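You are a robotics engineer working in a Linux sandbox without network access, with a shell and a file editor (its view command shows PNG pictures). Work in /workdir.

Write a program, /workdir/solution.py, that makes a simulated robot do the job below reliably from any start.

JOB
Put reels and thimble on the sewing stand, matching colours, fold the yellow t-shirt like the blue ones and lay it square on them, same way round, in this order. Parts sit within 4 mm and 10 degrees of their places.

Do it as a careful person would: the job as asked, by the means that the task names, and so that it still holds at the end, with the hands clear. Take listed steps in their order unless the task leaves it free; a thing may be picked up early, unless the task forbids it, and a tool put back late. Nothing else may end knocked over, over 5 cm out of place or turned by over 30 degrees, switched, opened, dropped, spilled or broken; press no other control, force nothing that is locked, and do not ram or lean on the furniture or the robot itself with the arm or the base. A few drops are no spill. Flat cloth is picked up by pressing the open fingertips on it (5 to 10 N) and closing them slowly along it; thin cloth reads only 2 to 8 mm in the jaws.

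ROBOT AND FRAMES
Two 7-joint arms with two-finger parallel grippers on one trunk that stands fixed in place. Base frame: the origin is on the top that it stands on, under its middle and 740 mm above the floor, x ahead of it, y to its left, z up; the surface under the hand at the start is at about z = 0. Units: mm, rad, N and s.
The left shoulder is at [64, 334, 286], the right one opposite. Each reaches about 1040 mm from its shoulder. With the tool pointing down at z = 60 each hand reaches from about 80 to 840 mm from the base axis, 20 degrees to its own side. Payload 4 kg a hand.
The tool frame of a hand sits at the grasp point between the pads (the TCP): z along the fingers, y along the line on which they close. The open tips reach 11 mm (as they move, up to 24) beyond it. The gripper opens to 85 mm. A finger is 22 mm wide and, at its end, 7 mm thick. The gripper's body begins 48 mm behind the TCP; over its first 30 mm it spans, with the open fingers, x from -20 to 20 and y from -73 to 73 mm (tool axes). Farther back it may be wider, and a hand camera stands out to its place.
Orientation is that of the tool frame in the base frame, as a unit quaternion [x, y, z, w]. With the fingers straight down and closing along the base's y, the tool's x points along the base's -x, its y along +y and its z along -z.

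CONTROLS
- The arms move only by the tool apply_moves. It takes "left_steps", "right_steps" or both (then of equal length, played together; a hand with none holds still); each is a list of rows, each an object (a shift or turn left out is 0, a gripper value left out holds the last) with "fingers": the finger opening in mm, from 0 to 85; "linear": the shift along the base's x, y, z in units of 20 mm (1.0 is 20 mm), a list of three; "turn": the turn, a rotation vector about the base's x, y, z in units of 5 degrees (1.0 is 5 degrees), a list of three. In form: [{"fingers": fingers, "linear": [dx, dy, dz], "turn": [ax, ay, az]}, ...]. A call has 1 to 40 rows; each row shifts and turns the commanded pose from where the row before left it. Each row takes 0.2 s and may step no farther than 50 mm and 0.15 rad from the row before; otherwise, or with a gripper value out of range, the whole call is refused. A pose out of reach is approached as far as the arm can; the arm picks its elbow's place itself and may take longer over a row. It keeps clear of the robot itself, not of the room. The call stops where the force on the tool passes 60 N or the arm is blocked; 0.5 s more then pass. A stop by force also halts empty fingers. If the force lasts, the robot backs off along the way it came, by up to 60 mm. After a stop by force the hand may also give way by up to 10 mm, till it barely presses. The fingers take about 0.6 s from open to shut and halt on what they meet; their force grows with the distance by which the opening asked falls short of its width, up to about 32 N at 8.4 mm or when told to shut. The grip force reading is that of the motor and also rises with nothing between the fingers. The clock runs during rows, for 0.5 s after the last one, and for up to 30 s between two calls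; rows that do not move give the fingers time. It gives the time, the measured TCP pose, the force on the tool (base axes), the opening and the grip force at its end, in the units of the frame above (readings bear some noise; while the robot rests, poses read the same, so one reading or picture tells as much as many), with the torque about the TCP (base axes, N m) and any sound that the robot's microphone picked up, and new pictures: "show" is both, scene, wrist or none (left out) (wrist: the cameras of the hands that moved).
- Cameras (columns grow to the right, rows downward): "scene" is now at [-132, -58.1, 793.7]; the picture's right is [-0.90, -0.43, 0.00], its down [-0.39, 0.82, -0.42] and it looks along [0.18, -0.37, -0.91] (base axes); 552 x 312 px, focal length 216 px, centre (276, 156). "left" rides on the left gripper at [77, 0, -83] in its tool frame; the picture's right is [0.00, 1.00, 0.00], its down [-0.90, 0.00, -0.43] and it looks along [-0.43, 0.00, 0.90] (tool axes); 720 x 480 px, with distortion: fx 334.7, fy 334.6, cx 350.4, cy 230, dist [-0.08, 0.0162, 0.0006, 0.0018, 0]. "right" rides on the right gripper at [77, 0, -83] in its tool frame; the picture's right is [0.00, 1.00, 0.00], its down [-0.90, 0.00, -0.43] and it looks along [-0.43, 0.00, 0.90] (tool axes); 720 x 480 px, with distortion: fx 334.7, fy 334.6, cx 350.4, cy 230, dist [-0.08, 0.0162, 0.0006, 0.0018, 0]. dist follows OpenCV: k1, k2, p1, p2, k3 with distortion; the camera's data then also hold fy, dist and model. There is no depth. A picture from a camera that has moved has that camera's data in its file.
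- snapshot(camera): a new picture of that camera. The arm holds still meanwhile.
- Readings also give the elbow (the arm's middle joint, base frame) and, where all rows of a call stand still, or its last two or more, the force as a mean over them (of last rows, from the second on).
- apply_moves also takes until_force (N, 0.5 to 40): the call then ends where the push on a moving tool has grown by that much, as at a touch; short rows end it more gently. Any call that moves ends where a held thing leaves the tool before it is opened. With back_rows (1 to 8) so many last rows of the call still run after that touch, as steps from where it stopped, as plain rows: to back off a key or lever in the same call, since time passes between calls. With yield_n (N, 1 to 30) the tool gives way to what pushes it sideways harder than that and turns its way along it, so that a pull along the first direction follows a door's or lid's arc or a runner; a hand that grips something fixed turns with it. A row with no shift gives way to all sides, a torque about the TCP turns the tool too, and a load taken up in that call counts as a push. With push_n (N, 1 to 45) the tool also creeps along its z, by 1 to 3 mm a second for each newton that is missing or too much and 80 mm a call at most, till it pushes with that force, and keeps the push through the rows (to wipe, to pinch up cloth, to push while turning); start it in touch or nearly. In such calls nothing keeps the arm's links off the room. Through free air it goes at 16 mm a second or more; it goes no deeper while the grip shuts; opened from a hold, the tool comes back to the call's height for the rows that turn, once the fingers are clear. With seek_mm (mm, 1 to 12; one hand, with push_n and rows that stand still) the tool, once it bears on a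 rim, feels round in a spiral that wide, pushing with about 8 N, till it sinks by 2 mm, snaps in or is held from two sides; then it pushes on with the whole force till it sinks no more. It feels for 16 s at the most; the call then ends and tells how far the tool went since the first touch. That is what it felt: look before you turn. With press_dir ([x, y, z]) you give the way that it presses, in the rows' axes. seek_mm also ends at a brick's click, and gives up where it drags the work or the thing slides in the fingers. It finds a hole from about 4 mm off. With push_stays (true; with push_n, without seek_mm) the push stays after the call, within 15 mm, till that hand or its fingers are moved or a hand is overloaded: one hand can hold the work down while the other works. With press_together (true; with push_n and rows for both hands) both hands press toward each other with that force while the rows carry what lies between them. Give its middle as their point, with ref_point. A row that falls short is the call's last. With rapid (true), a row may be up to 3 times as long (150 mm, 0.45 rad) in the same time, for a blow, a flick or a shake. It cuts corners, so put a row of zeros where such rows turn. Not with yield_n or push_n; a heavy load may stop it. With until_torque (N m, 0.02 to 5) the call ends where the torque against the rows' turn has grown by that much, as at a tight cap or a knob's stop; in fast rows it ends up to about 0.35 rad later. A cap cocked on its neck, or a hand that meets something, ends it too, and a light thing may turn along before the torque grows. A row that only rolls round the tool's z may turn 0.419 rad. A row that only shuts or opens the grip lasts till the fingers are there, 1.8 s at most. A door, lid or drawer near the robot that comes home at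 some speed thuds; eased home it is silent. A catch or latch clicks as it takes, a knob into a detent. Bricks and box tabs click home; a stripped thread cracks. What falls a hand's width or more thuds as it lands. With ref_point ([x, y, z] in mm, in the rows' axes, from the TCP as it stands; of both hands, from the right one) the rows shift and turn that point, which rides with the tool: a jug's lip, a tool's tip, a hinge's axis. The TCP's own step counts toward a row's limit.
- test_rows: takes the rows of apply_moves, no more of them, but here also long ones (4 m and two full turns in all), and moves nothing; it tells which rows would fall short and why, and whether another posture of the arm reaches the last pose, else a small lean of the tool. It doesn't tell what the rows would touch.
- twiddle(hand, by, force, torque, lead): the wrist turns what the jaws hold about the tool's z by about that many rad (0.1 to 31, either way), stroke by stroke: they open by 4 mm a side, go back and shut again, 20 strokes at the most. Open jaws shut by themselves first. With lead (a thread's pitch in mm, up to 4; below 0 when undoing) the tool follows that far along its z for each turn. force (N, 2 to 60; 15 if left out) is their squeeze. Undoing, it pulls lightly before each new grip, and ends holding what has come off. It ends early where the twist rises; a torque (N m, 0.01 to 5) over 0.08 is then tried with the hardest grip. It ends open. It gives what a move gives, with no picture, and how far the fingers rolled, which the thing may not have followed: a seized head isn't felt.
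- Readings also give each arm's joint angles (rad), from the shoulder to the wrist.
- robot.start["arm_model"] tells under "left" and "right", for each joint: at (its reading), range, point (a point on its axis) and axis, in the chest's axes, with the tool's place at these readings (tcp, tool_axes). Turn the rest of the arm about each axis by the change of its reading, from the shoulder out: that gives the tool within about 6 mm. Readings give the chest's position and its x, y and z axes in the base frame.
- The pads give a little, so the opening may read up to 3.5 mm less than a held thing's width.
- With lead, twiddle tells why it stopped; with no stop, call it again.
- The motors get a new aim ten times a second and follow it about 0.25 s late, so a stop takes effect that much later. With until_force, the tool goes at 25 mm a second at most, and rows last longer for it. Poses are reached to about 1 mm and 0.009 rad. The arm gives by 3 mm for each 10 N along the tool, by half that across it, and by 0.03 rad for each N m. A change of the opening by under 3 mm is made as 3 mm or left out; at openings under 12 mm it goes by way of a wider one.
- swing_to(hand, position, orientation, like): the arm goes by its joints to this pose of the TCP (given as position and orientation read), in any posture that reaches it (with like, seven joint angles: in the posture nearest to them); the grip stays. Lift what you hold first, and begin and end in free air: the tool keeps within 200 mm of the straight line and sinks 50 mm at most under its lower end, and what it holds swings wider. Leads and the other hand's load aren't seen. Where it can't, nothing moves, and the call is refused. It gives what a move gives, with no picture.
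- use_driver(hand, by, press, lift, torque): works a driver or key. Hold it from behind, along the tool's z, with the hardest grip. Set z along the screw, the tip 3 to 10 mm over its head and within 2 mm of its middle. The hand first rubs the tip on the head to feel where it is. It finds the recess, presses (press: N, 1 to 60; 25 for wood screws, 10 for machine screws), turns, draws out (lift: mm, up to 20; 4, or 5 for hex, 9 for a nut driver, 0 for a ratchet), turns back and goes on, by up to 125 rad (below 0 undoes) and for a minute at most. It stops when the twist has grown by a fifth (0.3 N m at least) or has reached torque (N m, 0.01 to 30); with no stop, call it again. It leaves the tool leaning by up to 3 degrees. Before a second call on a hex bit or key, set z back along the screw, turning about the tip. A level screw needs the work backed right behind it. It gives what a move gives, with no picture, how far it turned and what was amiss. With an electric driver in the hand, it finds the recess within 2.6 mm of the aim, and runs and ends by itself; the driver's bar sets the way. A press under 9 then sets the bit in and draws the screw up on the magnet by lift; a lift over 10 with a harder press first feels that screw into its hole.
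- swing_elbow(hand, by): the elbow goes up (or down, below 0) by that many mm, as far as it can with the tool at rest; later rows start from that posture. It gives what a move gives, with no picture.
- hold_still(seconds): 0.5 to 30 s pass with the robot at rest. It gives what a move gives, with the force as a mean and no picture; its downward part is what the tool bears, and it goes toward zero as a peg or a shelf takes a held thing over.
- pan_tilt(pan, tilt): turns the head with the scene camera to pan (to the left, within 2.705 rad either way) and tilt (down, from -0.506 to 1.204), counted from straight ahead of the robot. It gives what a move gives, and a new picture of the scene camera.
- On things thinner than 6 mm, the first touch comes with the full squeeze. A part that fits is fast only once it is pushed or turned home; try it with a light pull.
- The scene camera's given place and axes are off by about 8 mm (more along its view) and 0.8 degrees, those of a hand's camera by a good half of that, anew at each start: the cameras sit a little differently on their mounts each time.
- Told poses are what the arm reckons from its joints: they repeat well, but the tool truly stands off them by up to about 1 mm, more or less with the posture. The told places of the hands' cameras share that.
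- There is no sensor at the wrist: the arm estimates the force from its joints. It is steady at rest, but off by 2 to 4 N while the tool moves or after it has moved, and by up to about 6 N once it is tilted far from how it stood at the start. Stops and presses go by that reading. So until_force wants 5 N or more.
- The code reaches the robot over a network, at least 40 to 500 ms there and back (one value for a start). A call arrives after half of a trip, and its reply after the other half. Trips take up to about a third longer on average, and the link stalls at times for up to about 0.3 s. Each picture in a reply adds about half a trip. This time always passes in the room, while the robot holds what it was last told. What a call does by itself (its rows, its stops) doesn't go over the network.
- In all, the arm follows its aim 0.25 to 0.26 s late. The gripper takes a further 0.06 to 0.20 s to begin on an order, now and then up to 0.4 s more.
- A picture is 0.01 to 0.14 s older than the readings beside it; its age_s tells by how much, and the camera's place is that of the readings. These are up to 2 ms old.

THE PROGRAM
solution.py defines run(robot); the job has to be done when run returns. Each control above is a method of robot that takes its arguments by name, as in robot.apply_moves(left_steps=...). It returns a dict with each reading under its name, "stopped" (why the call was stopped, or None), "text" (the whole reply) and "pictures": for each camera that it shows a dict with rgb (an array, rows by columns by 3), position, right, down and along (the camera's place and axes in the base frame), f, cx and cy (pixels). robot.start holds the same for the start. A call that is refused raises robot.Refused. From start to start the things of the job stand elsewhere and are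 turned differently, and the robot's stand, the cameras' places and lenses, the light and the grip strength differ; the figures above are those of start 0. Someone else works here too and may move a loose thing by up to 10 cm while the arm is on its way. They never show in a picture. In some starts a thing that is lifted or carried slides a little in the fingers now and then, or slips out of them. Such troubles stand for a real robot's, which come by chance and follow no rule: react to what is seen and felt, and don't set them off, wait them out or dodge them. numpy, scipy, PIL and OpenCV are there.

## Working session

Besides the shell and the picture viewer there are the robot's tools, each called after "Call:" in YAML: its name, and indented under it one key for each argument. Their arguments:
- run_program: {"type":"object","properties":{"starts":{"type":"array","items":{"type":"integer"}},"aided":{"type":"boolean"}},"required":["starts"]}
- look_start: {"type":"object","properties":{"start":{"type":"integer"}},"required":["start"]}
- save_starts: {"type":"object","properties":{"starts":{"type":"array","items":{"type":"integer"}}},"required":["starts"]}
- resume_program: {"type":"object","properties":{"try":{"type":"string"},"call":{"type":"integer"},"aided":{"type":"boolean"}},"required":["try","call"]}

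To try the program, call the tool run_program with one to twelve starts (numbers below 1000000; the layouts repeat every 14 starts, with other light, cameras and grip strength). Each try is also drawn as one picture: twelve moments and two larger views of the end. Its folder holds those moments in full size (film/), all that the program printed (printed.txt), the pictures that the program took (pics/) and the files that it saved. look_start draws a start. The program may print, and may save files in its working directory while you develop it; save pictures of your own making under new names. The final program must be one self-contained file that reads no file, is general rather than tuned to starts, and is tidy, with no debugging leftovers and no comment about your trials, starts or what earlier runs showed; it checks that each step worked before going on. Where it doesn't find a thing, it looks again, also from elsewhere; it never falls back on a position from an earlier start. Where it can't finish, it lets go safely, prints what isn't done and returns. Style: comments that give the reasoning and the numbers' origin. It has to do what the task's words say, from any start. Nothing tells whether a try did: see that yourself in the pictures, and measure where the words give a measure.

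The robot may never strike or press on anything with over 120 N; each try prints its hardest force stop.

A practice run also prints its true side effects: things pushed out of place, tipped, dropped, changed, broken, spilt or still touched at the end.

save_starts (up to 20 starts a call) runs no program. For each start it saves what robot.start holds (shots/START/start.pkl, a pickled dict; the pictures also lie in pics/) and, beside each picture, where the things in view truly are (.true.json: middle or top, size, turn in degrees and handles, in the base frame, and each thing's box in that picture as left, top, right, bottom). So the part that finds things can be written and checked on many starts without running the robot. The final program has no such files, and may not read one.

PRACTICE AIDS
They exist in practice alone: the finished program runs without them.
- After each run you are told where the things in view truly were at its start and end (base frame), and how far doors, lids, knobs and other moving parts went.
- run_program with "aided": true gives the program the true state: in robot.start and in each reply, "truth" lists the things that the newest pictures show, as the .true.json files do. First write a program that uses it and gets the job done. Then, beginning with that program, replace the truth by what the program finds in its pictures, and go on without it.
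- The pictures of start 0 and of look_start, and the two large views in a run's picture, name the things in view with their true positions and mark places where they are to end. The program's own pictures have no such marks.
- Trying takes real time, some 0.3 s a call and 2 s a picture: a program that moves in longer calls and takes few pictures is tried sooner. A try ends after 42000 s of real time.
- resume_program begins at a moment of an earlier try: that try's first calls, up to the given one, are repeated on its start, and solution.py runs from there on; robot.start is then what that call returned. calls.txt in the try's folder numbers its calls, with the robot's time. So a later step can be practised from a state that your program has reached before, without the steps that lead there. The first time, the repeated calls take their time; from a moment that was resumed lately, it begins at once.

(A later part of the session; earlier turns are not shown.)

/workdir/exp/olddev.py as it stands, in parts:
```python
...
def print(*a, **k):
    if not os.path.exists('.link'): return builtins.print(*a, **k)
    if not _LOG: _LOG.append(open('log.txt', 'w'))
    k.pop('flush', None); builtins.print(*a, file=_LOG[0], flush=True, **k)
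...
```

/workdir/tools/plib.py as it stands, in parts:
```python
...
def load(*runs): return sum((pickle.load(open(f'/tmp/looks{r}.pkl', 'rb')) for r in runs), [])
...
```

```bash
cd /workdir && grep -n "def flatten" -A24 old/src_020/i_shirt.py | cut -c1-200; grep -n "def halve" -A24 old/src_020/i_shirt.py | cut -c1-200; grep -n "def spread" -A45 old/src_020/i_shirt.py | cut -c1-200; COLS=8 CELL=2.6 HALF=260,290 python3 tools/ortho.py 020 spread,flatten,halve 2>&1 | tail -5
```

```text
163:    def flatten(self, patch, pose, face):
164-        """Hung from its cuffs and drawn in, the shirt lies flat; front up, if its right cuff is in the right hand."""
165-        pair = self.pair
166-        cuffs = {h: cuff for h in HANDS if (cuff := patch.cuff(pose, face * SIDE[h], self.free)) is not None}
167-        if not cuffs:
168-            raise Trouble("neither sleeve lies free")
169-        take = line_through(*cuffs.values()) if len(cuffs) == 2 else None
170-        log('   CUFFS', cuffs, take and round(take.angle, 2))
171-        if not take or abs(take.angle) > 1.7 or take.half < 150:
172-            # The arms would have to cross.  Hung from one cuff, though, the shirt offers the other hand its other side.
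173-            return self.spread_from(cuffs.items())
174-        take, lines = pair.choose([(0, vec(*take), np.array([self.aloft(take.half - 5)]), 0)], patch.middle)
175-        pair.take(take, 30)
176-        self.body.move(pair.keys(pair.route(take, patch.middle, lines[0])))
177-        return self.draw_in(cuffs=True) if self.stretch() > 370 else self.spread("left")
178-
179-    # ---- folding
180-
181-    def halve(self, pose, spots):
182-        """Lifts the flat shirt across its middle and lays it down with the hem half under the collar half."""
183-        order = 1 if np.sin(pose[2]) < 0 else -1
184-        take = laid_out([line_through(*spots[::order])], pose)[0]
185-        path = [Line(0, y, z, order * np.pi / 2, take[4] - PRM['slack'])
186-                for y, z in ((HEM_PART + 45 + PRM['drag'], HEM_PART + 25), (HEM_PART - 25, HEM_PART - 40), (0, 22))]
187-        shape = [(-12, 160, 0), (60, 215, 10), (180, 175, 0), (HEM_PART, 100, 0)]
181:    def halve(self, pose, spots):
182-        """Lifts the flat shirt across its middle and lays it down with the hem half under the collar half."""
183-        order = 1 if np.sin(pose[2]) < 0 else -1
184-        take = laid_out([line_through(*spots[::order])], pose)[0]
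185-        path = [Line(0, y, z, order * np.pi / 2, take[4] - PRM['slack'])
186-                for y, z in ((HEM_PART + 45 + PRM['drag'], HEM_PART + 25), (HEM_PART - 25, HEM_PART - 40), (0, 22))]
187-        shape = [(-12, 160, 0), (60, 215, 10), (180, 175, 0), (HEM_PART, 100, 0)]
188-        middle = placed((0, HEM_PART, 0), pose)
189-        take, lines = self.pair.choose([(cost, take, lines, np.pi / 2) for cost, lines in self.pair.sites(path, shape)], middle)
190-        self.pair.take(take, PRM['mid'])
191-        self.spots["shirt"] = at(0.33 * lines[0] + 0.67 * lines[-1])
192-        self.pair.lay(self.pair.route(take, middle, lines[0]), lines)
193-
194-    def tuck(self, patch, pose, z, sides, starts):
195-        """Pinches the halved shirt, which lies at height z, along the easier of the side folds, and lays it
196-        on the pile with that side under.  Tells which side it was."""
197-        half, options, middle = PRM['half'], [], placed((0, -110, 0), pose)
198-        for side, order, rank in combinations(sides, (1, -1), range(len(starts))):
199-            way = [*starts[int(rank)], (-40, 135, 0), *PRM['end'], (half, PRM['last'], 1)]
200-            top, bottom = patch.span(pose, side * half)
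201-            target = pose if z else vec(*placed((0, -(bottom + FOLD_LENGTH) / 2, 0), self.pile)[:2], self.pile[2])
202-
203-            def line(x, z, lean):
204-                spots = [vec(side * x, y, z) for y in (top - PRM['top'], bottom + 16)]
205-                return line_through(*spots[::int(order)], -side * lean * PRM['lean'] * X)
128:    def spread(self, hand):
129-        """Goes from corner to lowest corner till the hands span the shirt, and lays it down.
130-
131-        A span of 485 mm or more is its diagonal, which shows collar and sleeves, or runs from cuff to cuff.
132-        """
133-        self.pair.yaws = dict.fromkeys(HANDS, 0.0)
134-        for _ in range(3):
135-            hand = self.trail(hand, 500)
136-            self.body.move(self.pair.keys([self.aloft(self.pair.line().half - 5)]))
137-            if self.stretch() > 485:
138-                break
139-        self.draw_in(cuffs=False)
140-
141:    def spread_from(self, spots):
142-        hand, key = self.approach(spots, 30)
143-        self.pair.pinch({hand: key})
144-        self.spread(hand)
145-
146-    def draw_in(self, cuffs):
147-        """Lays the stretched shirt down toward the robot."""
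148-        pair, options = self.pair, []
149-        # Where the top is narrow, a hem may hang over its edge; collar and sleeves must not, so the rest is heaped.
150-        for height in (25, 68) if cuffs else (25, 68, 105):
151-            path = [Line(0, y, z, -np.pi / 2, pair.line().half - 12) for y, z in ((-380, 355), (-270, 230), (0, height), (0, min(height, 68)))]
152-            sites = (pair.sites(path, [(-335, 160, 0), (-120, 160, 0), (-60, 215, 15), (10, 250, 25)], 0.9) if cuffs
153-                     else pair.sites(path, [(height - 310, 140, 15), (-60, 240, 10), (10, 250, 10)]))
154-            options += [(cost + height / 20, lines) for cost, lines in sites]
155-        best = (np.inf, None)
156-        for cost, lines in sorted(options, key=lambda option: option[0]):
157-            best = cheapest([best, (cost + self.body.effort(pair.keys(lines[:3]), best[0] - cost), lines)])
158-        lines = best[1]
159-        log('   SITE', vec(*[o[0] for o in options]), round(best[0], 1), lines[-2])
160-        self.spots["shirt"] = at(0.38 * lines[0] + 0.62 * lines[-1])
161-        pair.lay(pair.sweep(pair.line(), lines[0]), lines)
162-
163-    def flatten(self, patch, pose, face):
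164-        """Hung from its cuffs and drawn in, the shirt lies flat; front up, if its right cuff is in the right hand."""
165-        pair = self.pair
166-        cuffs = {h: cuff for h in HANDS if (cuff := patch.cuff(pose, face * SIDE[h], self.free)) is not None}
167-        if not cuffs:
168-            raise Trouble("neither sleeve lies free")
169-        take = line_through(*cuffs.values()) if len(cuffs) == 2 else None
170-        log('   CUFFS', cuffs, take and round(take.angle, 2))
171-        if not take or abs(take.angle) > 1.7 or take.half < 150:
172-            # The arms would have to cross.  Hung from one cuff, though, the shirt offers the other hand its other side.
173-            return self.spread_from(cuffs.items())
174-        take, lines = pair.choose([(0, vec(*take), np.array([self.aloft(take.half - 5)]), 0)], patch.middle)
175-        pair.take(take, 30)
176-        self.body.move(pair.keys(pair.route(take, patch.middle, lines[0])))
177-        return self.draw_in(cuffs=True) if self.stretch() > 370 else self.spread("left")
178-
179-    # ---- folding
180-
181-    def halve(self, pose, spots):
182-        """Lifts the flat shirt across its middle and lays it down with the hem half under the collar half."""
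183-        order = 1 if np.sin(pose[2]) < 0 else -1
184-        take = laid_out([line_through(*spots[::order])], pose)[0]
185-        path = [Line(0, y, z, order * np.pi / 2, take[4] - PRM['slack'])
186-                for y, z in ((HEM_PART + 45 + PRM['drag'], HEM_PART + 25), (HEM_PART - 25, HEM_PART - 40), (0, 22))]
```

View /workdir/pics/m.png

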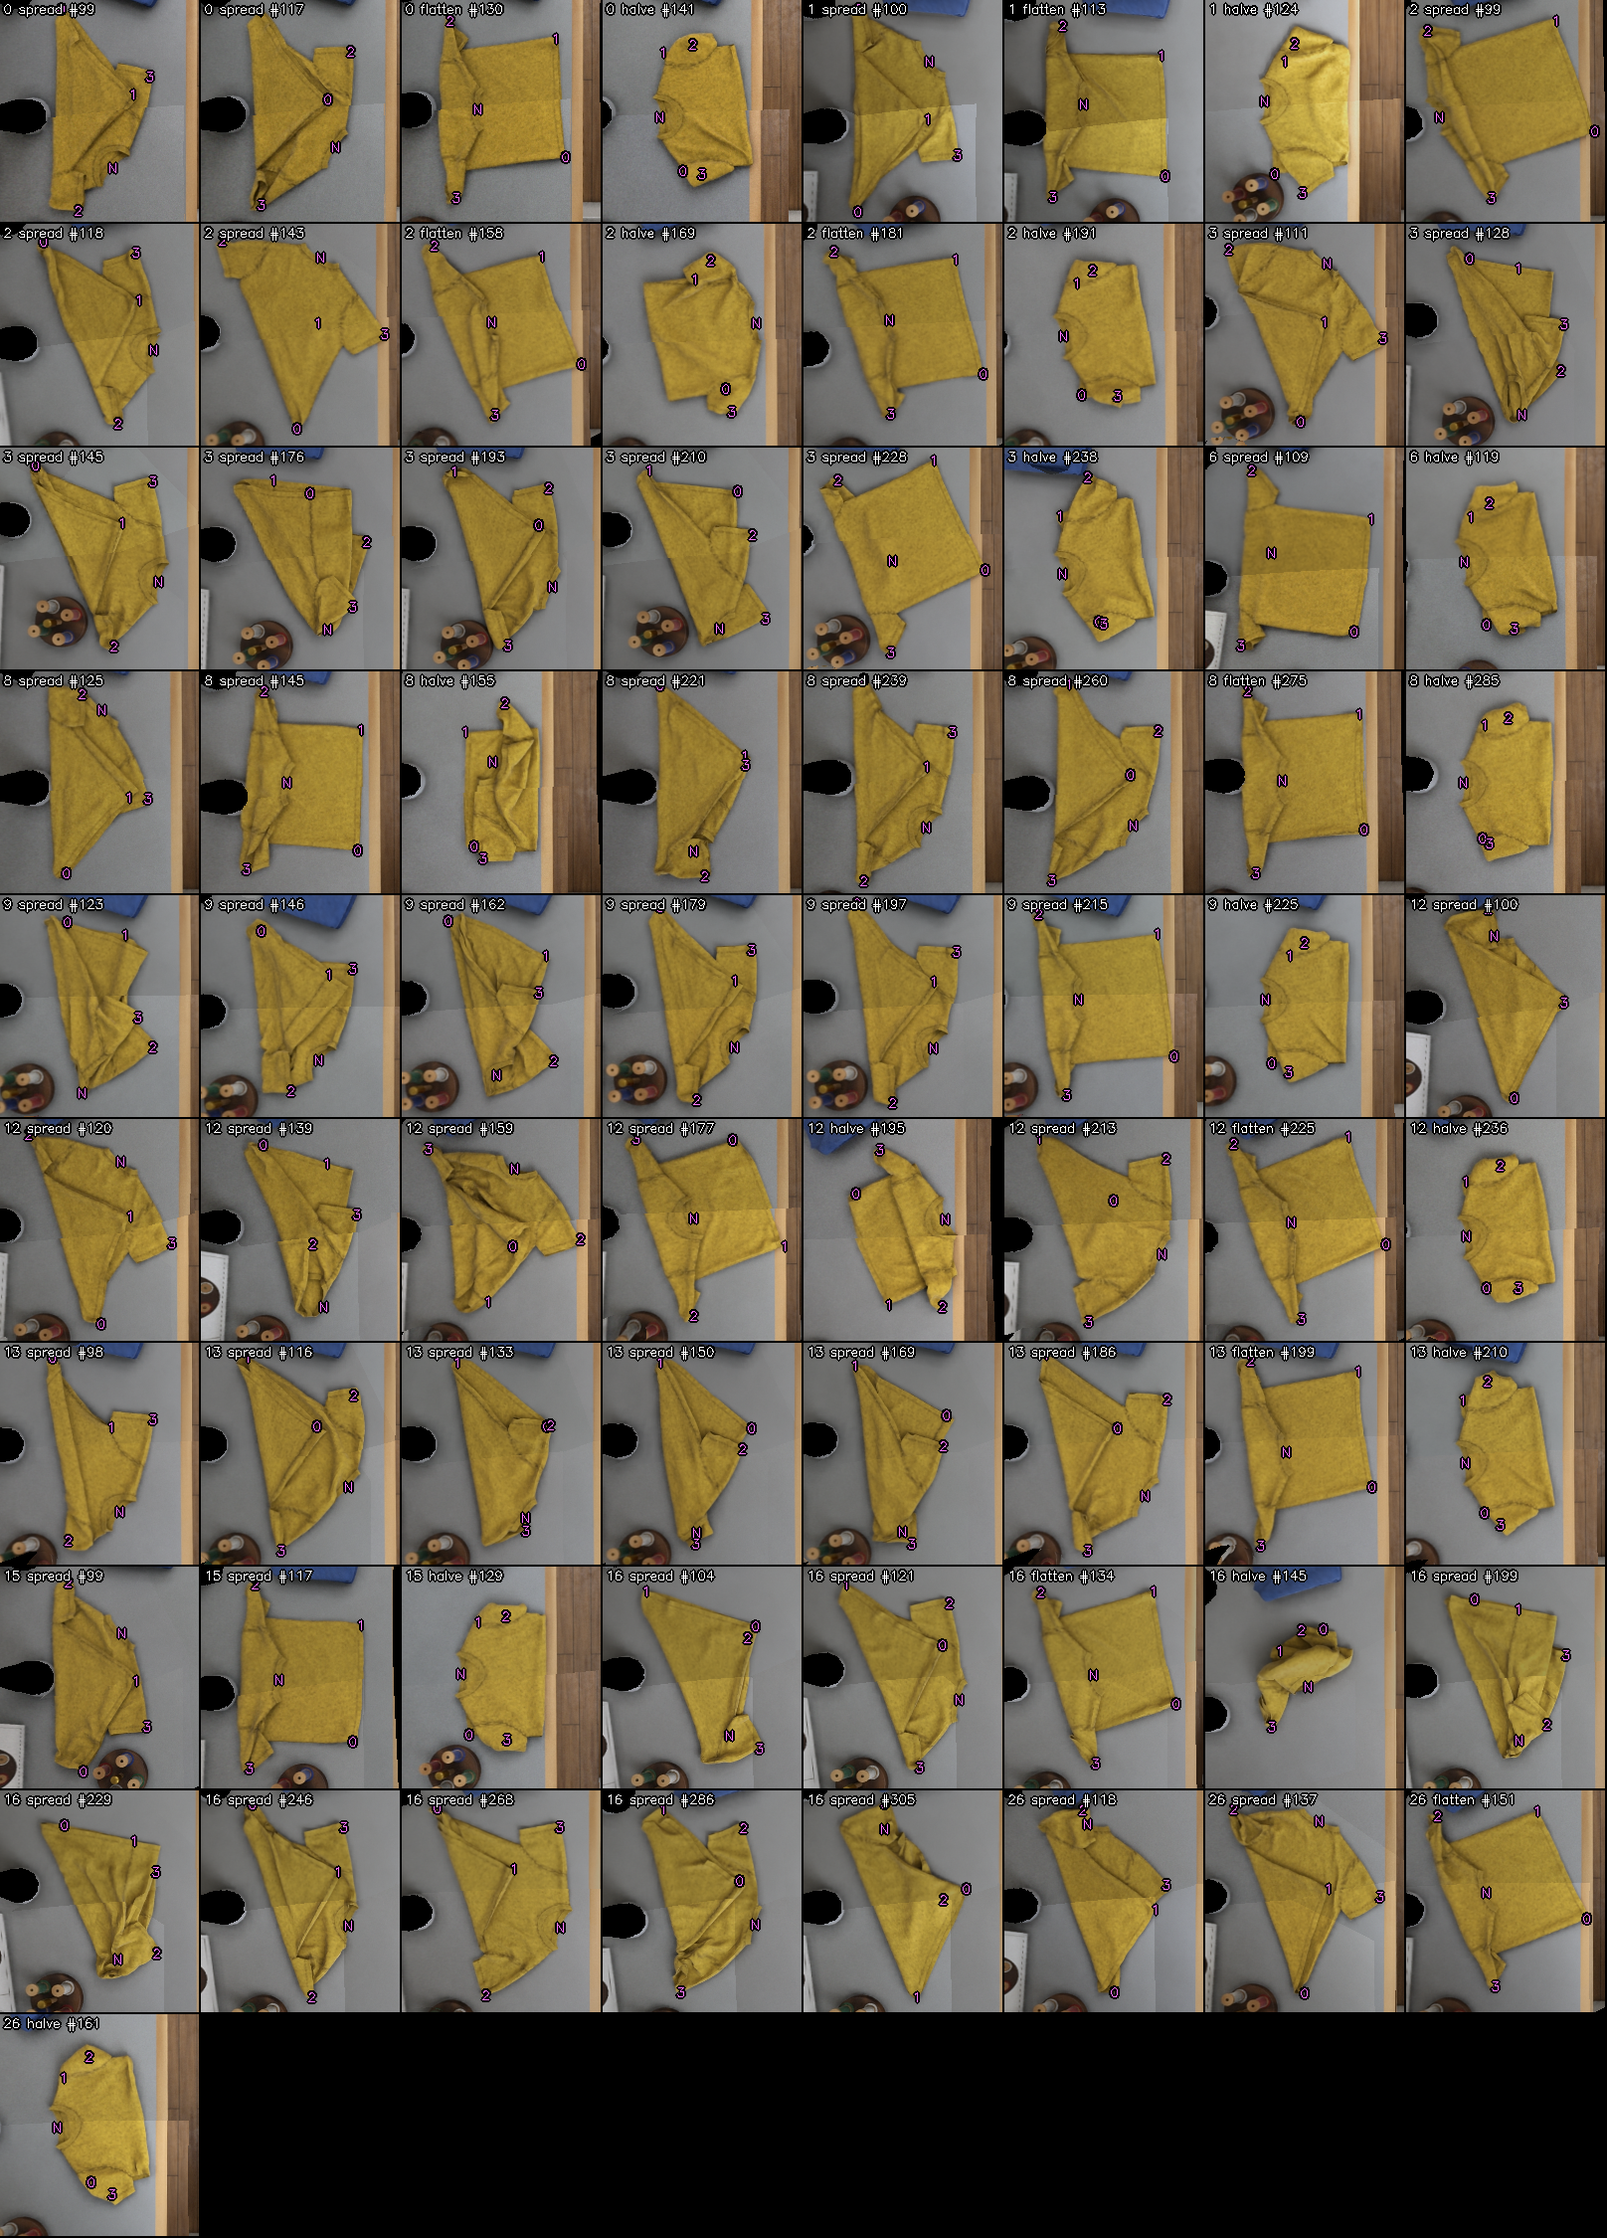

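```bash
cd /workdir && cat tools/ends.py; TAGS=end,aside COLS=3 python3 tools/ends.py 022 44 174 25; ls runs/022_start174 | head -20; python3 - <<'E'
import json,glob
for s in (44,174,25):
    f=sorted(glob.glob(f'/workdir/runs/022_start{s}/v*_end.json'))[-1]; t=json.load(open(f))['truth']
    print(t['yellow t-shirt']); print(t['folded blue t-shirt'])
E
```

```text
"""ends.py run starts... : the last fold from above (with the pile's outline) and from the side"""
import sys; A = sys.argv[1:]
exec(open('/workdir/tools/ortho.py').read().split("if __name__")[0]); T = []
for s in A[1:]:
    for r in replay(f'/workdir/runs/{A[0]}_start{s}'):
        if r[2] not in os.environ.get('TAGS', 'end,aside').split(',') or r[1] == 'scene': continue
        v = getview(r); t = r[3]['truth']['folded blue t-shirt']; c = vec(*t['centre'][:2], 55); yaw = np.radians(t['yaw'])
        if r[2] == 'aside': T.append(cv2.resize(zoom(v, c, half=190, k=1, label=s), (380, 380))); continue
        P = placed(combinations(np.arange(190, -190, -1), np.arange(-190, 190), [58])[:, [1, 0, 2]].reshape(380, 380, 3), (*c[:2], yaw))
        im = np.uint8(np.clip(sample(v.rgb, v.project(P)) * 150 / np.median(v.rgb[np.abs(v.colour).max(2) < .1]), 0, 255))
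        cv2.rectangle(im, (190 - 91, 190 - 110), (190 + 91, 190 + 110), (255, 0, 0)); y = r[3]['truth'].get('yellow t-shirt', {})
        T.append(text(im, f"{s} #{r[3]['call']} top {y.get('top_z')}"))
grid(T, int(os.environ.get('COLS', 3)))
calls.txt
film
film.png
log.txt
pics
printed.txt
solution.py
v001_scene_explore.json
v001_scene_explore.png
v002_scene_explore.json
v002_scene_explore.png
v003_scene_explore.json
v003_scene_explore.png
v004_right_survey.json
v004_right_survey.png
v005_left_survey.json
v005_left_survey.png
v006_right_survey.json
v006_right_survey.png
v007_left_survey.json
{'name': 'yellow t-shirt', 'centre': [306.0, 78.0, 57.0], 'corners': [[175.0, 142.0, 53.0], [215.0, -29.0, 52.0], [415.0, 27.0, 78.0], [374.0, 182.0, 58.0]], 'top_z': 96.0, 'own_corners': [[245.0, 88.0, 46.0], [214.0, 72.0, 43.0], [301.0, 26.0, 55.0], [268.0, 118.0, 43.0]], 'lies_open': 0.28, 'neck': [187.0, 59.0, 47.0]}
{'name': 'folded blue t-shirt', 'centre': [282.0, 69.0, 31.0], 'size': [189.0, 229.0, 21.0], 'yaw': 104.0, 'tilt': 0, 'foot_top_z': [21.0, 42.0]}
{'name': 'yellow t-shirt', 'centre': [252.0, 102.0, 55.0], 'corners': [[113.0, 92.0, 50.0], [287.0, -28.0, 62.0], [366.0, 119.0, 67.0], [206.0, 239.0, 41.0]], 'top_z': 86.0, 'own_corners': [[186.0, 164.0, 51.0], [194.0, 220.0, 41.0], [216.0, 97.0, 43.0], [269.0, 156.0, 62.0]], 'lies_open': 0.28, 'neck': [150.0, 146.0, 50.0]}
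{'name': 'folded blue t-shirt', 'centre': [247.0, 104.0, 31.0], 'size': [189.0, 229.0, 21.0], 'yaw': 57.0, 'tilt': 0, 'foot_top_z': [21.0, 42.0]}
{'name': 'yellow t-shirt', 'centre': [220.0, 98.0, 55.0], 'corners': [[104.0, 178.0, 58.0], [121.0, 7.0, 56.0], [312.0, 19.0, 69.0], [312.0, 188.0, 53.0]], 'top_z': 87.0, 'own_corners': [[136.0, 97.0, 43.0], [127.0, 106.0, 43.0], [212.0, 56.0, 52.0], [206.0, 132.0, 48.0]], 'lies_open': 0.27, 'neck': [106.0, 103.0, 43.0]}
{'name': 'folded blue t-shirt', 'centre': [200.0, 92.0, 31.0], 'size': [189.0, 229.0, 21.0], 'yaw': 95.0, 'tilt': 0, 'foot_top_z': [21.0, 42.0]}
```

View /workdir/pics/m.png

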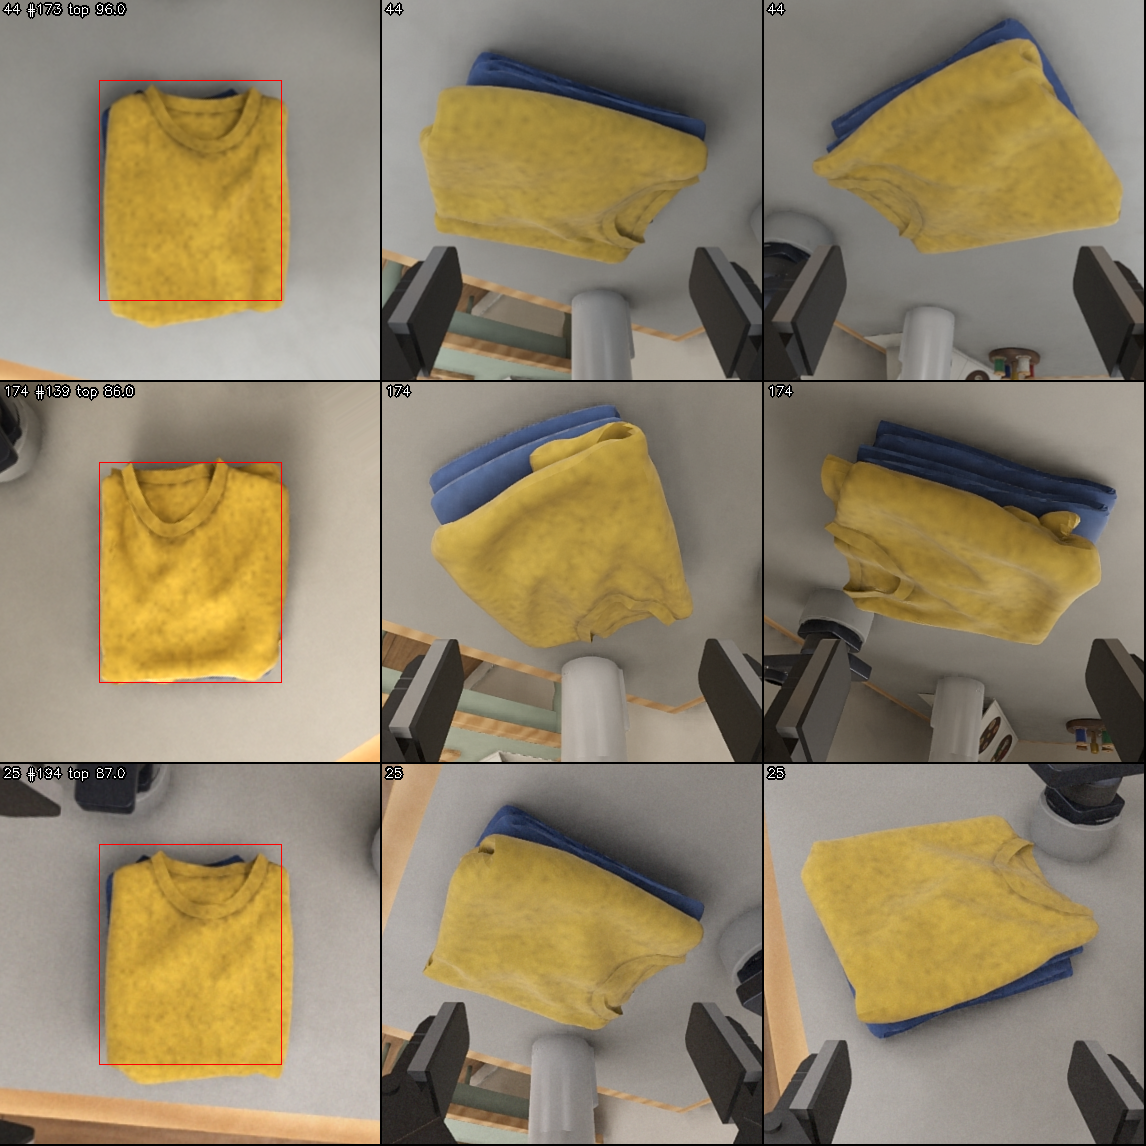

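```bash
cd /workdir && for s in 44 174 25; do echo == $s; grep -A40 "STAGE finish" runs/022_start$s/log.txt | cut -c1-260 | grep -v " pic " | head -24; grep -B4 "STAGE finish" runs/022_start$s/log.txt | grep -E "PILE|HALVED"; grep HALVED runs/022_start$s/log.txt | tail -1; done
```

```text
== 44
   STAGE finish 4253 {'lean': 0.0, 'open': 36, 'half': 80, 'slack': 2, 'mid': 33, 'last': 22, 'hem': 218, 'out': 205, 'least': 1.5}
   CHOSEN 2.8 [ 1.6 -1.6] [ 371.  -199.5   -1.3] [277.5 150.2  -1.3]
#149 take 10 t419 +6.7 r4 l:[349,-7,333] w36.9 F[0.1,-0.2,1.8] q[1.3,0.4,0.6,1.4,-0.0,1.5,-1.4] r:[386,-408,344] w35.6 F[-0.4,0.9,1.0] q[-0.1,0.3,0.0,1.5,0.1,1.7,-1.1]  
#150 take 9 t422 +2.7 r2 l:[423,-22,304] w36.9 F[0.6,0.5,1.3] q[1.1,0.5,0.5,1.2,-0.2,1.4,-1.0] r:[319,-392,311] w35.6 F[0.1,-0.4,0.8] q[-0.1,0.3,0.2,1.7,-0.1,1.7,-2.1]  
#151 take 9 t425 +3.4 r2 l:[518,-164,217] w36.9 F[0.2,0.1,1.0] q[0.9,1.0,0.4,0.5,-0.3,1.7,-1.0] r:[233,-239,215] w35.6 F[-0.3,0.6,1.1] q[0.2,0.2,0.2,2.1,-0.3,1.3,-2.8]  
#152 pinch 10 t428 +3.1 r2 l:[501,-168,197] w36.9 F[2.1,1.5,0.3] q[0.9,1.0,0.4,0.6,-0.3,1.6,-1.0] r:[248,-234,195] w35.6 F[-2.2,0.2,0.7] q[0.2,0.2,-0.1,2.1,-0.2,1.2,-1.6]  
#153 pinch 9 t431 +2.6 r2 l:[486,-171,179] w36.9 F[0.8,0.6,1.4] q[1.0,1.0,0.4,0.7,-0.4,1.5,-1.0] r:[261,-229,177] w35.6 F[-1.7,0.3,0.7] q[0.0,0.2,-0.3,2.1,-0.1,1.1,-0.5]  
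#154 raise_elbow:swing_elbow 0 t432 +1.0 r1 l:[487,-171,179] w36.9 F[0.8,0.5,1.4] q[1.0,1.0,0.4,0.7,-0.4,1.5,-1.0]  ['left hand out of reach, approached as far as the arm can: row 1']
#155 pinch 9 t435 +2.6 r2 l:[473,-175,160] w36.9 F[1.5,0.0,1.2] q[1.0,1.0,0.4,0.7,-0.4,1.5,-1.0] r:[273,-225,159] w35.6 F[-1.1,-1.5,1.8] q[-0.1,0.3,-0.6,2.2,0.1,0.9,0.5]  
#156 pinch 9 t437 +2.5 r2 l:[458,-179,143] w36.9 F[1.6,0.4,0.2] q[1.0,1.0,0.4,0.8,-0.4,1.4,-1.0] r:[285,-221,141] w35.6 F[-1.3,0.0,1.0] q[-0.3,0.3,-0.9,2.2,0.3,0.8,1.6]  
#157 raise_elbow:swing_elbow 0 t438 +1.4 r1 r:[285,-221,140] w35.6 F[-1.8,0.0,-0.5] q[-0.2,0.3,-0.7,2.2,0.2,0.8,1.7]  ['right hand out of reach, approached as far as the arm can: row 1']
#158 pinch 9 t441 +2.7 r2 l:[448,-181,59] w36.9 F[0.4,0.0,0.2] q[1.0,1.1,0.3,0.9,-0.4,1.3,-0.9] r:[295,-218,57] w35.6 F[-1.1,0.1,1.7] q[-0.1,0.6,-0.7,2.4,0.7,0.5,2.2]  
#159 pinch 12 t449 +8.0 r131 l:[448,-181,35] w4.4 F[0.4,-0.2,-0.1] q[1.0,1.1,0.3,0.9,-0.4,1.2,-0.9] r:[295,-218,35] w4.4 F[-0.6,-0.4,-0.1] q[0.0,0.6,-0.6,2.4,0.8,0.4,2.1]  
#160 raise_elbow:swing_elbow 0 t452 +3.0 r41 r:[295,-218,35] w4.4 F[-1.3,-0.6,0.9] q[0.3,0.5,-0.1,2.4,0.2,0.3,2.8]  ['right hand out of reach, approached as far as the arm can: row 1']
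#161 lay 17 t456 +4.2 r61 l:[432,-102,439] w4.4 F[1.1,2.2,-0.6] q[0.8,0.5,0.3,0.9,-0.6,1.7,-1.1] r:[297,-177,438] w4.4 F[1.1,-0.9,-0.2] q[0.9,0.2,-0.1,1.4,0.4,2.0,2.7]  
#162 lay 16 t462 +5.3 r69 l:[342,238,418] w4.4 F[1.6,-0.3,-0.4] q[0.1,0.2,-0.1,1.3,-0.1,1.9,-0.5] r:[186,200,417] w3.9 F[-1.7,-0.2,0.7] q[1.3,0.6,-0.1,0.6,0.1,1.9,2.0]  
   SHIRT [[204, 240, 146], [179, 207, 327], [249, 244, 251], [247, 148, 92]] [161, 178, 327] 0.14 411.0
#164 lay 23 t468 +6.2 r97 l:[355,169,82] w3.9 F[-0.2,-0.9,3.7] q[0.3,0.5,-0.2,2.1,0.1,0.6,-0.8] r:[201,131,82] w3.9 F[0.1,-0.8,1.0] q[1.2,0.7,-0.1,1.7,0.1,0.8,2.1]  
   SHIRT [[244, 88, 47], [214, 74, 43], [301, 27, 57], [267, 118, 43]] [187, 62, 47] 0.26 95.0
#166 let_go 1 t470 +1.8 r29 l:[355,169,81] w29.9 F[-0.2,-0.2,1.2] q[0.3,0.5,-0.2,2.1,0.1,0.6,-0.8] r:[201,131,82] w29.9 F[-0.7,-1.2,1.8] q[1.2,0.7,-0.1,1.7,0.1,0.8,2.1]  
#167 let_go 3 t472 +2.1 r25 l:[358,170,160] w29.9 F[0.4,-0.9,1.0] q[0.3,0.3,-0.2,2.0,0.0,0.9,-0.7] r:[201,131,162] w29.9 F[-1.7,-0.2,-0.4] q[1.2,0.6,-0.1,1.6,0.1,1.0,2.1]  
#168 lay 10 t475 +3.1 r2 l:[378,194,195] w29.9 F[-0.1,0.8,-0.1] q[0.2,0.3,-0.2,1.9,0.0,1.0,-0.6] r:[203,108,196] w29.9 F[-2.1,1.0,-0.7] q[1.4,0.5,0.2,1.6,-0.1,1.1,0.9]  
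#169 lay 10 t478 +2.7 r2 l:[396,218,229] w29.9 F[0.5,-0.1,1.0] q[0.2,0.2,-0.2,1.9,0.0,1.1,-0.4] r:[205,83,230] w29.9 F[-0.3,0.1,-1.0] q[1.6,0.4,0.6,1.7,-0.2,1.1,-0.2]  
#170 lay 10 t481 +3.0 r2 l:[308,300,316] w29.9 F[2.5,-0.9,0.1] q[-0.0,0.2,-0.1,1.7,0.0,1.7,-0.1] r:[301,1,316] w29.9 F[-2.1,0.1,0.8] q[1.6,0.3,0.8,1.6,-0.2,1.4,-0.7]  
   HALVED 210 0.066 4.3 [ 280.4 -304.2  100.1]
   PILE [192.4  46.7 103.9] 0.6
   HALVED 210 0.066 4.3 [ 280.4 -304.2  100.1]
== 174
   STAGE finish 3299 {'lean': 0.0, 'open': 36, 'half': 80, 'slack': 2, 'mid': 33, 'last': 22, 'hem': 218, 'out': 205, 'least': 1.5}
   CHOSEN 4.6 [ 1.6 -1.6] [ 399.6 -295.2    2. ] [218.5  29.6   1. ]
#120 take 11 t345 +7.7 r5 l:[233,-30,340] w35.6 F[0.3,0.8,1.6] q[1.3,0.3,0.1,1.4,0.1,1.6,-1.2] r:[479,-354,351] w36.4 F[-0.4,0.3,0.8] q[-0.4,0.3,-0.5,1.3,0.2,1.6,0.1]  
#121 take 11 t348 +2.9 r3 l:[210,-108,312] w35.6 F[0.6,0.8,1.3] q[1.2,0.4,-0.2,1.3,0.1,1.5,0.2] r:[522,-322,322] w36.4 F[-0.6,0.3,1.8] q[-0.3,0.4,-0.6,1.3,0.2,1.5,0.1]  
#122 take 10 t351 +2.8 r2 l:[207,-189,283] w35.6 F[2.8,-0.1,-0.4] q[1.0,0.6,-0.5,1.2,0.1,1.3,1.2] r:[562,-287,289] w36.4 F[-1.5,0.4,1.2] q[-0.3,0.5,-0.6,1.3,0.3,1.4,0.2]  
#123 raise_elbow:swing_elbow 0 t352 +1.4 r1 r:[561,-287,290] w36.4 F[-1.0,0.3,1.0] q[-0.2,0.5,-0.4,1.3,0.2,1.4,0.2]  ['right hand out of reach, approached as far as the arm can: row 1']
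#124 take 10 t355 +3.0 r2 l:[268,-360,216] w35.6 F[0.6,-0.9,1.9] q[1.1,1.1,-0.4,0.4,0.2,1.6,1.5] r:[532,-224,218] w36.4 F[0.7,1.6,1.0] q[0.1,0.5,-0.3,1.6,0.4,1.1,-0.1]  
#125 raise_elbow:swing_elbow 0 t357 +1.7 r1 l:[268,-360,217] w35.6 F[1.2,-1.2,1.4] q[1.2,1.1,-0.1,0.4,-0.1,1.6,1.5]  ['left hand out of reach, approached as far as the arm can: row 1']
#126 pinch 5 t360 +2.7 r2 l:[329,-331,57] w36.0 F[-0.3,-1.5,0.0] q[1.2,1.3,0.1,0.4,0.0,1.5,1.5] r:[470,-261,58] w36.4 F[-0.7,-0.3,2.0] q[-0.1,0.6,-0.3,1.9,0.3,0.6,0.0]  
#127 pinch 12 t366 +6.2 r182 l:[329,-330,34] w5.2 F[-0.1,0.5,2.2] q[1.2,1.3,0.1,0.4,0.0,1.4,1.4] r:[470,-261,34] w4.1 F[0.0,0.7,0.2] q[-0.0,0.7,-0.3,1.9,0.3,0.6,-0.0]  
#128 lay 24 t373 +6.7 r216 l:[117,7,418] w5.2 F[1.1,-0.8,1.2] q[1.2,0.2,-0.3,1.3,0.1,1.9,2.2] r:[245,-67,418] w3.6 F[0.1,1.2,1.3] q[0.7,0.2,-0.3,1.3,0.0,1.9,-1.6]  
   SHIRT [[86, 16, 290], [65, 28, 209], [155, 7, 94], [143, -40, 247]] [87, 42, 345] 0.1 414.0
#130 lay 13 t377 +4.0 r55 l:[246,205,253] w4.8 F[-0.6,1.7,0.8] q[0.8,0.1,-0.2,2.1,0.4,1.3,2.9] r:[375,129,255] w3.2 F[-0.3,0.1,0.2] q[0.8,0.7,-0.3,1.1,0.2,1.4,-1.6]  
#131 lay 12 t380 +3.3 r56 l:[152,74,81] w4.8 F[-0.8,1.3,2.9] q[1.2,0.4,-0.2,2.4,0.4,0.4,2.0] r:[284,-13,82] w3.6 F[-0.9,1.6,2.4] q[0.8,0.5,-0.2,2.0,0.2,0.6,-1.7]  
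   SHIRT [[184, 161, 52], [194, 220, 41], [216, 97, 43], [268, 154, 63]] [148, 140, 50] 0.27 87.0
#133 let_go 1 t382 +1.8 r26 l:[152,73,80] w29.5 F[1.2,-0.2,0.1] q[1.2,0.4,-0.2,2.4,0.4,0.4,2.0] r:[284,-13,81] w30.4 F[-0.6,0.7,1.6] q[0.8,0.5,-0.3,2.0,0.2,0.6,-1.7]  
#134 let_go 3 t383 +1.3 r14 l:[147,74,160] w29.5 F[2.0,2.2,1.0] q[1.0,0.1,-0.4,2.3,0.2,0.7,2.2] r:[285,-14,161] w30.4 F[-0.4,1.6,-0.3] q[0.7,0.4,-0.3,1.9,0.1,0.8,-1.7]  
#135 lay 12 t386 +3.4 r2 l:[156,94,197] w30.0 F[-0.2,1.6,1.7] q[1.2,0.2,-0.1,2.0,0.1,1.1,0.8] r:[302,-38,199] w30.4 F[-1.1,0.7,1.2] q[0.6,0.3,-0.4,1.9,0.1,1.0,-1.4]  
#136 lay 11 t390 +3.7 r2 l:[162,114,228] w29.5 F[0.3,1.4,0.7] q[1.3,0.2,0.1,2.0,0.0,1.3,-0.3] r:[316,-58,229] w30.4 F[-1.6,1.2,0.1] q[0.5,0.3,-0.4,1.8,0.1,1.1,-1.1]  
#137 lay 11 t394 +3.7 r2 l:[305,177,316] w29.5 F[0.3,-1.5,1.6] q[0.9,0.2,0.5,1.6,-0.1,1.6,-0.4] r:[303,-116,316] w30.4 F[-0.8,1.6,0.8] q[0.4,0.3,-0.4,1.6,0.1,1.6,-0.8]  
#138 make_way 5 t396 +2.1 r1 r:[490,-198,380] w30.4 F[0.1,1.5,1.4] q[0.1,0.4,-0.4,1.2,0.1,1.6,-0.1]  
#139 look_from 13 t400 +4.4 r3 l:[255,51,386] w85.3 F[-0.4,0.5,-1.0] q[1.5,0.2,0.6,1.4,0.0,1.8,-2.5]  
   EDGES [-1.2  2.4  4.1  9.1] [1.4 6.3 2.5 7.6] [15.9 36.1  9.  15.3 10.8 10.1  2.2  6.9  7.6]
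   NEAT {'edges': 0.45, 'size': 0.33, 'sticking out': 0.53, 'corners': -0.07, 'collar': 0.5}
   HALVED 210 0.008 2.9 [ 257.8 -276.9  116.2]
   PILE [169.9 157.5  56.6] 0.59
   HALVED 210 0.008 2.9 [ 257.8 -276.9  116.2]
== 25
   STAGE finish 3707 {'lean': 0.0, 'open': 36, 'half': 80, 'slack': 2, 'mid': 33, 'last': 22, 'hem': 218, 'out': 205, 'least': 1.5}
   CHOSEN 6.6 [ 1.6 -1.6] [ 278.4 -265.3   -1.6] [217.2 175.3  -1.5]
#166 take 10 t460 +7.5 r5 l:[329,-8,338] w36.4 F[-0.1,1.1,2.0] q[1.4,0.4,0.6,1.3,-0.1,1.6,-1.7] r:[306,-456,348] w36.0 F[0.3,-2.5,1.3] q[-0.1,0.2,0.4,1.6,-0.1,1.8,-0.6]  
#167 raise_elbow:swing_elbow 0 t461 +1.5 r1 l:[328,-8,338] w36.4 F[0.4,0.3,2.9] q[1.3,0.4,0.4,1.3,0.0,1.6,-1.8]  ['left hand out of reach, approached as far as the arm can: row 1']
#168 take 10 t464 +2.6 r2 l:[443,-54,308] w36.4 F[0.6,1.2,1.8] q[0.9,0.6,0.2,1.0,-0.1,1.5,-1.1] r:[272,-427,316] w36.0 F[-1.1,-1.2,2.1] q[0.1,0.2,0.6,1.7,-0.1,1.7,-1.9]  
#169 take 10 t466 +2.8 r3 l:[518,-90,288] w36.4 F[-0.7,-0.8,1.1] q[0.8,0.8,0.1,0.7,-0.1,1.6,-0.7] r:[253,-401,294] w36.0 F[-1.0,0.4,-1.2] q[0.1,0.2,0.6,1.8,-0.0,1.7,-2.1]  
#170 take 9 t469 +2.4 r2 l:[532,-110,280] w36.4 F[0.3,0.4,1.2] q[0.8,0.9,0.1,0.6,-0.1,1.6,-0.7] r:[255,-384,286] w36.0 F[-0.7,-1.5,1.1] q[0.1,0.2,0.4,1.9,-0.0,1.6,-1.0]  
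#171 take 9 t471 +2.6 r2 l:[546,-130,272] w36.4 F[-0.4,1.5,0.4] q[0.8,0.9,0.1,0.6,-0.1,1.6,-0.7] r:[257,-368,276] w36.0 F[-1.1,-1.9,0.3] q[0.0,0.2,0.1,1.9,0.0,1.6,0.1]  
#172 take 9 t474 +2.5 r2 l:[561,-150,263] w36.4 F[0.5,1.0,1.8] q[0.8,0.9,0.1,0.5,-0.1,1.6,-0.7] r:[259,-350,269] w36.0 F[0.4,-0.9,-0.3] q[-0.0,0.2,-0.1,1.9,0.1,1.6,1.2]  
#173 take 9 t476 +2.5 r2 l:[575,-169,255] w36.4 F[-0.2,1.2,1.5] q[0.8,1.0,0.1,0.4,-0.1,1.6,-0.7] r:[261,-332,261] w36.0 F[-0.6,-2.4,-0.2] q[-0.1,0.2,-0.3,1.9,0.1,1.5,2.3]  
#174 take 9 t480 +3.2 r3 l:[433,-265,213] w36.4 F[-0.5,-2.2,1.5] q[0.9,0.9,-0.0,0.7,-0.3,1.4,-0.8] r:[137,-254,216] w36.0 F[-1.2,-2.0,-0.3] q[0.3,0.3,-0.6,2.2,0.1,1.4,2.2]  
#175 pinch 6 t482 +2.0 r2 l:[362,-267,56] w36.4 F[1.3,-1.6,1.4] q[1.0,1.3,-0.0,0.4,-0.3,1.6,-1.0] r:[206,-263,56] w36.0 F[-0.6,-0.6,0.8] q[-0.0,0.5,-0.4,2.4,0.2,0.5,2.7]  
#176 pinch 12 t491 +9.3 r172 l:[362,-267,36] w2.9 F[-1.0,-2.6,0.5] q[1.0,1.3,-0.0,0.4,-0.3,1.6,-1.0] r:[206,-263,36] w4.0 F[-0.2,-1.3,0.7] q[0.0,0.6,-0.3,2.4,0.2,0.5,2.7]  
#177 lay 12 t494 +3.5 r51 l:[343,-176,339] w2.9 F[1.4,-2.0,-0.1] q[1.0,0.7,0.1,0.7,-0.2,1.7,-1.5] r:[211,-246,332] w3.6 F[-0.7,-2.3,-0.4] q[0.8,0.3,-0.6,2.0,0.4,1.9,2.2]  
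#178 lay 12 t499 +5.0 r67 l:[338,-88,439] w2.4 F[-0.5,-1.6,1.3] q[0.8,0.4,0.1,1.0,-0.4,1.7,-1.3] r:[204,-159,439] w3.1 F[-1.7,-2.0,0.2] q[1.9,-0.0,0.9,1.5,0.1,2.0,2.5]  
#179 lay 12 t504 +4.3 r53 l:[360,33,432] w2.4 F[-0.4,-2.1,1.2] q[0.7,0.4,0.1,1.0,-0.2,1.9,-1.0] r:[215,-14,432] w3.1 F[-1.4,-1.2,-0.6] q[1.2,0.2,0.2,1.2,-0.1,1.9,2.4]  
#180 lay 11 t509 +5.1 r60 l:[295,258,416] w2.4 F[-1.8,-3.6,0.9] q[-1.2,0.4,-1.5,1.6,-0.2,1.8,-0.3] r:[140,240,419] w3.1 F[-0.4,-1.4,0.9] q[1.4,0.7,0.2,0.5,-0.2,1.9,1.8]  
   SHIRT [[135, 263, 143], [113, 249, 329], [200, 277, 255], [209, 202, 93]] [104, 226, 328] 0.11 411.0
#182 raise_elbow:swing_elbow 0 t511 +2.6 r35 l:[295,258,416] w2.4 F[-2.0,-3.5,0.3] q[-1.0,0.2,-0.9,1.6,-0.4,1.9,-0.0]  ['left hand out of reach, approached as far as the arm can: row 1']
#183 lay 24 t517 +5.5 r80 l:[297,179,82] w2.4 F[0.3,-1.5,3.9] q[-0.0,0.5,-0.7,2.3,0.5,0.6,-1.1] r:[139,172,81] w3.1 F[-0.9,-1.6,0.4] q[1.5,0.7,0.2,1.6,-0.1,0.8,1.9]  
   SHIRT [[136, 97, 43], [127, 109, 43], [212, 57, 53], [206, 132, 48]] [106, 109, 47] 0.26 89.0
#185 let_go 1 t518 +1.6 r25 l:[296,180,81] w30.4 F[0.4,-0.7,2.4] q[-0.0,0.5,-0.7,2.3,0.5,0.6,-1.1] r:[139,171,81] w30.0 F[-1.1,-0.9,-0.3] q[1.5,0.7,0.2,1.6,-0.1,0.8,1.9]  
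#186 let_go 3 t520 +1.3 r13 l:[300,180,162] w30.4 F[0.2,0.2,1.0] q[-0.2,0.3,-0.9,2.1,0.3,0.9,-0.9] r:[140,171,162] w30.0 F[-0.8,-1.8,0.6] q[1.5,0.6,0.2,1.5,-0.1,1.0,1.9]  
#187 raise_elbow:swing_elbow 0 t523 +2.9 r2 l:[301,180,160] w30.4 F[0.1,0.5,0.8] q[0.5,0.2,-0.0,2.2,-0.1,0.8,-0.5]  ['left hand out of reach, approached as far as the arm can: row 1']
   HALVED 211 0.022 3.2 [ 157.7 -341.9   87.1]
   PILE [110.8  89.4  93.1] 0.62
   HALVED 211 0.022 3.2 [ 157.7 -341.9   87.1]
```

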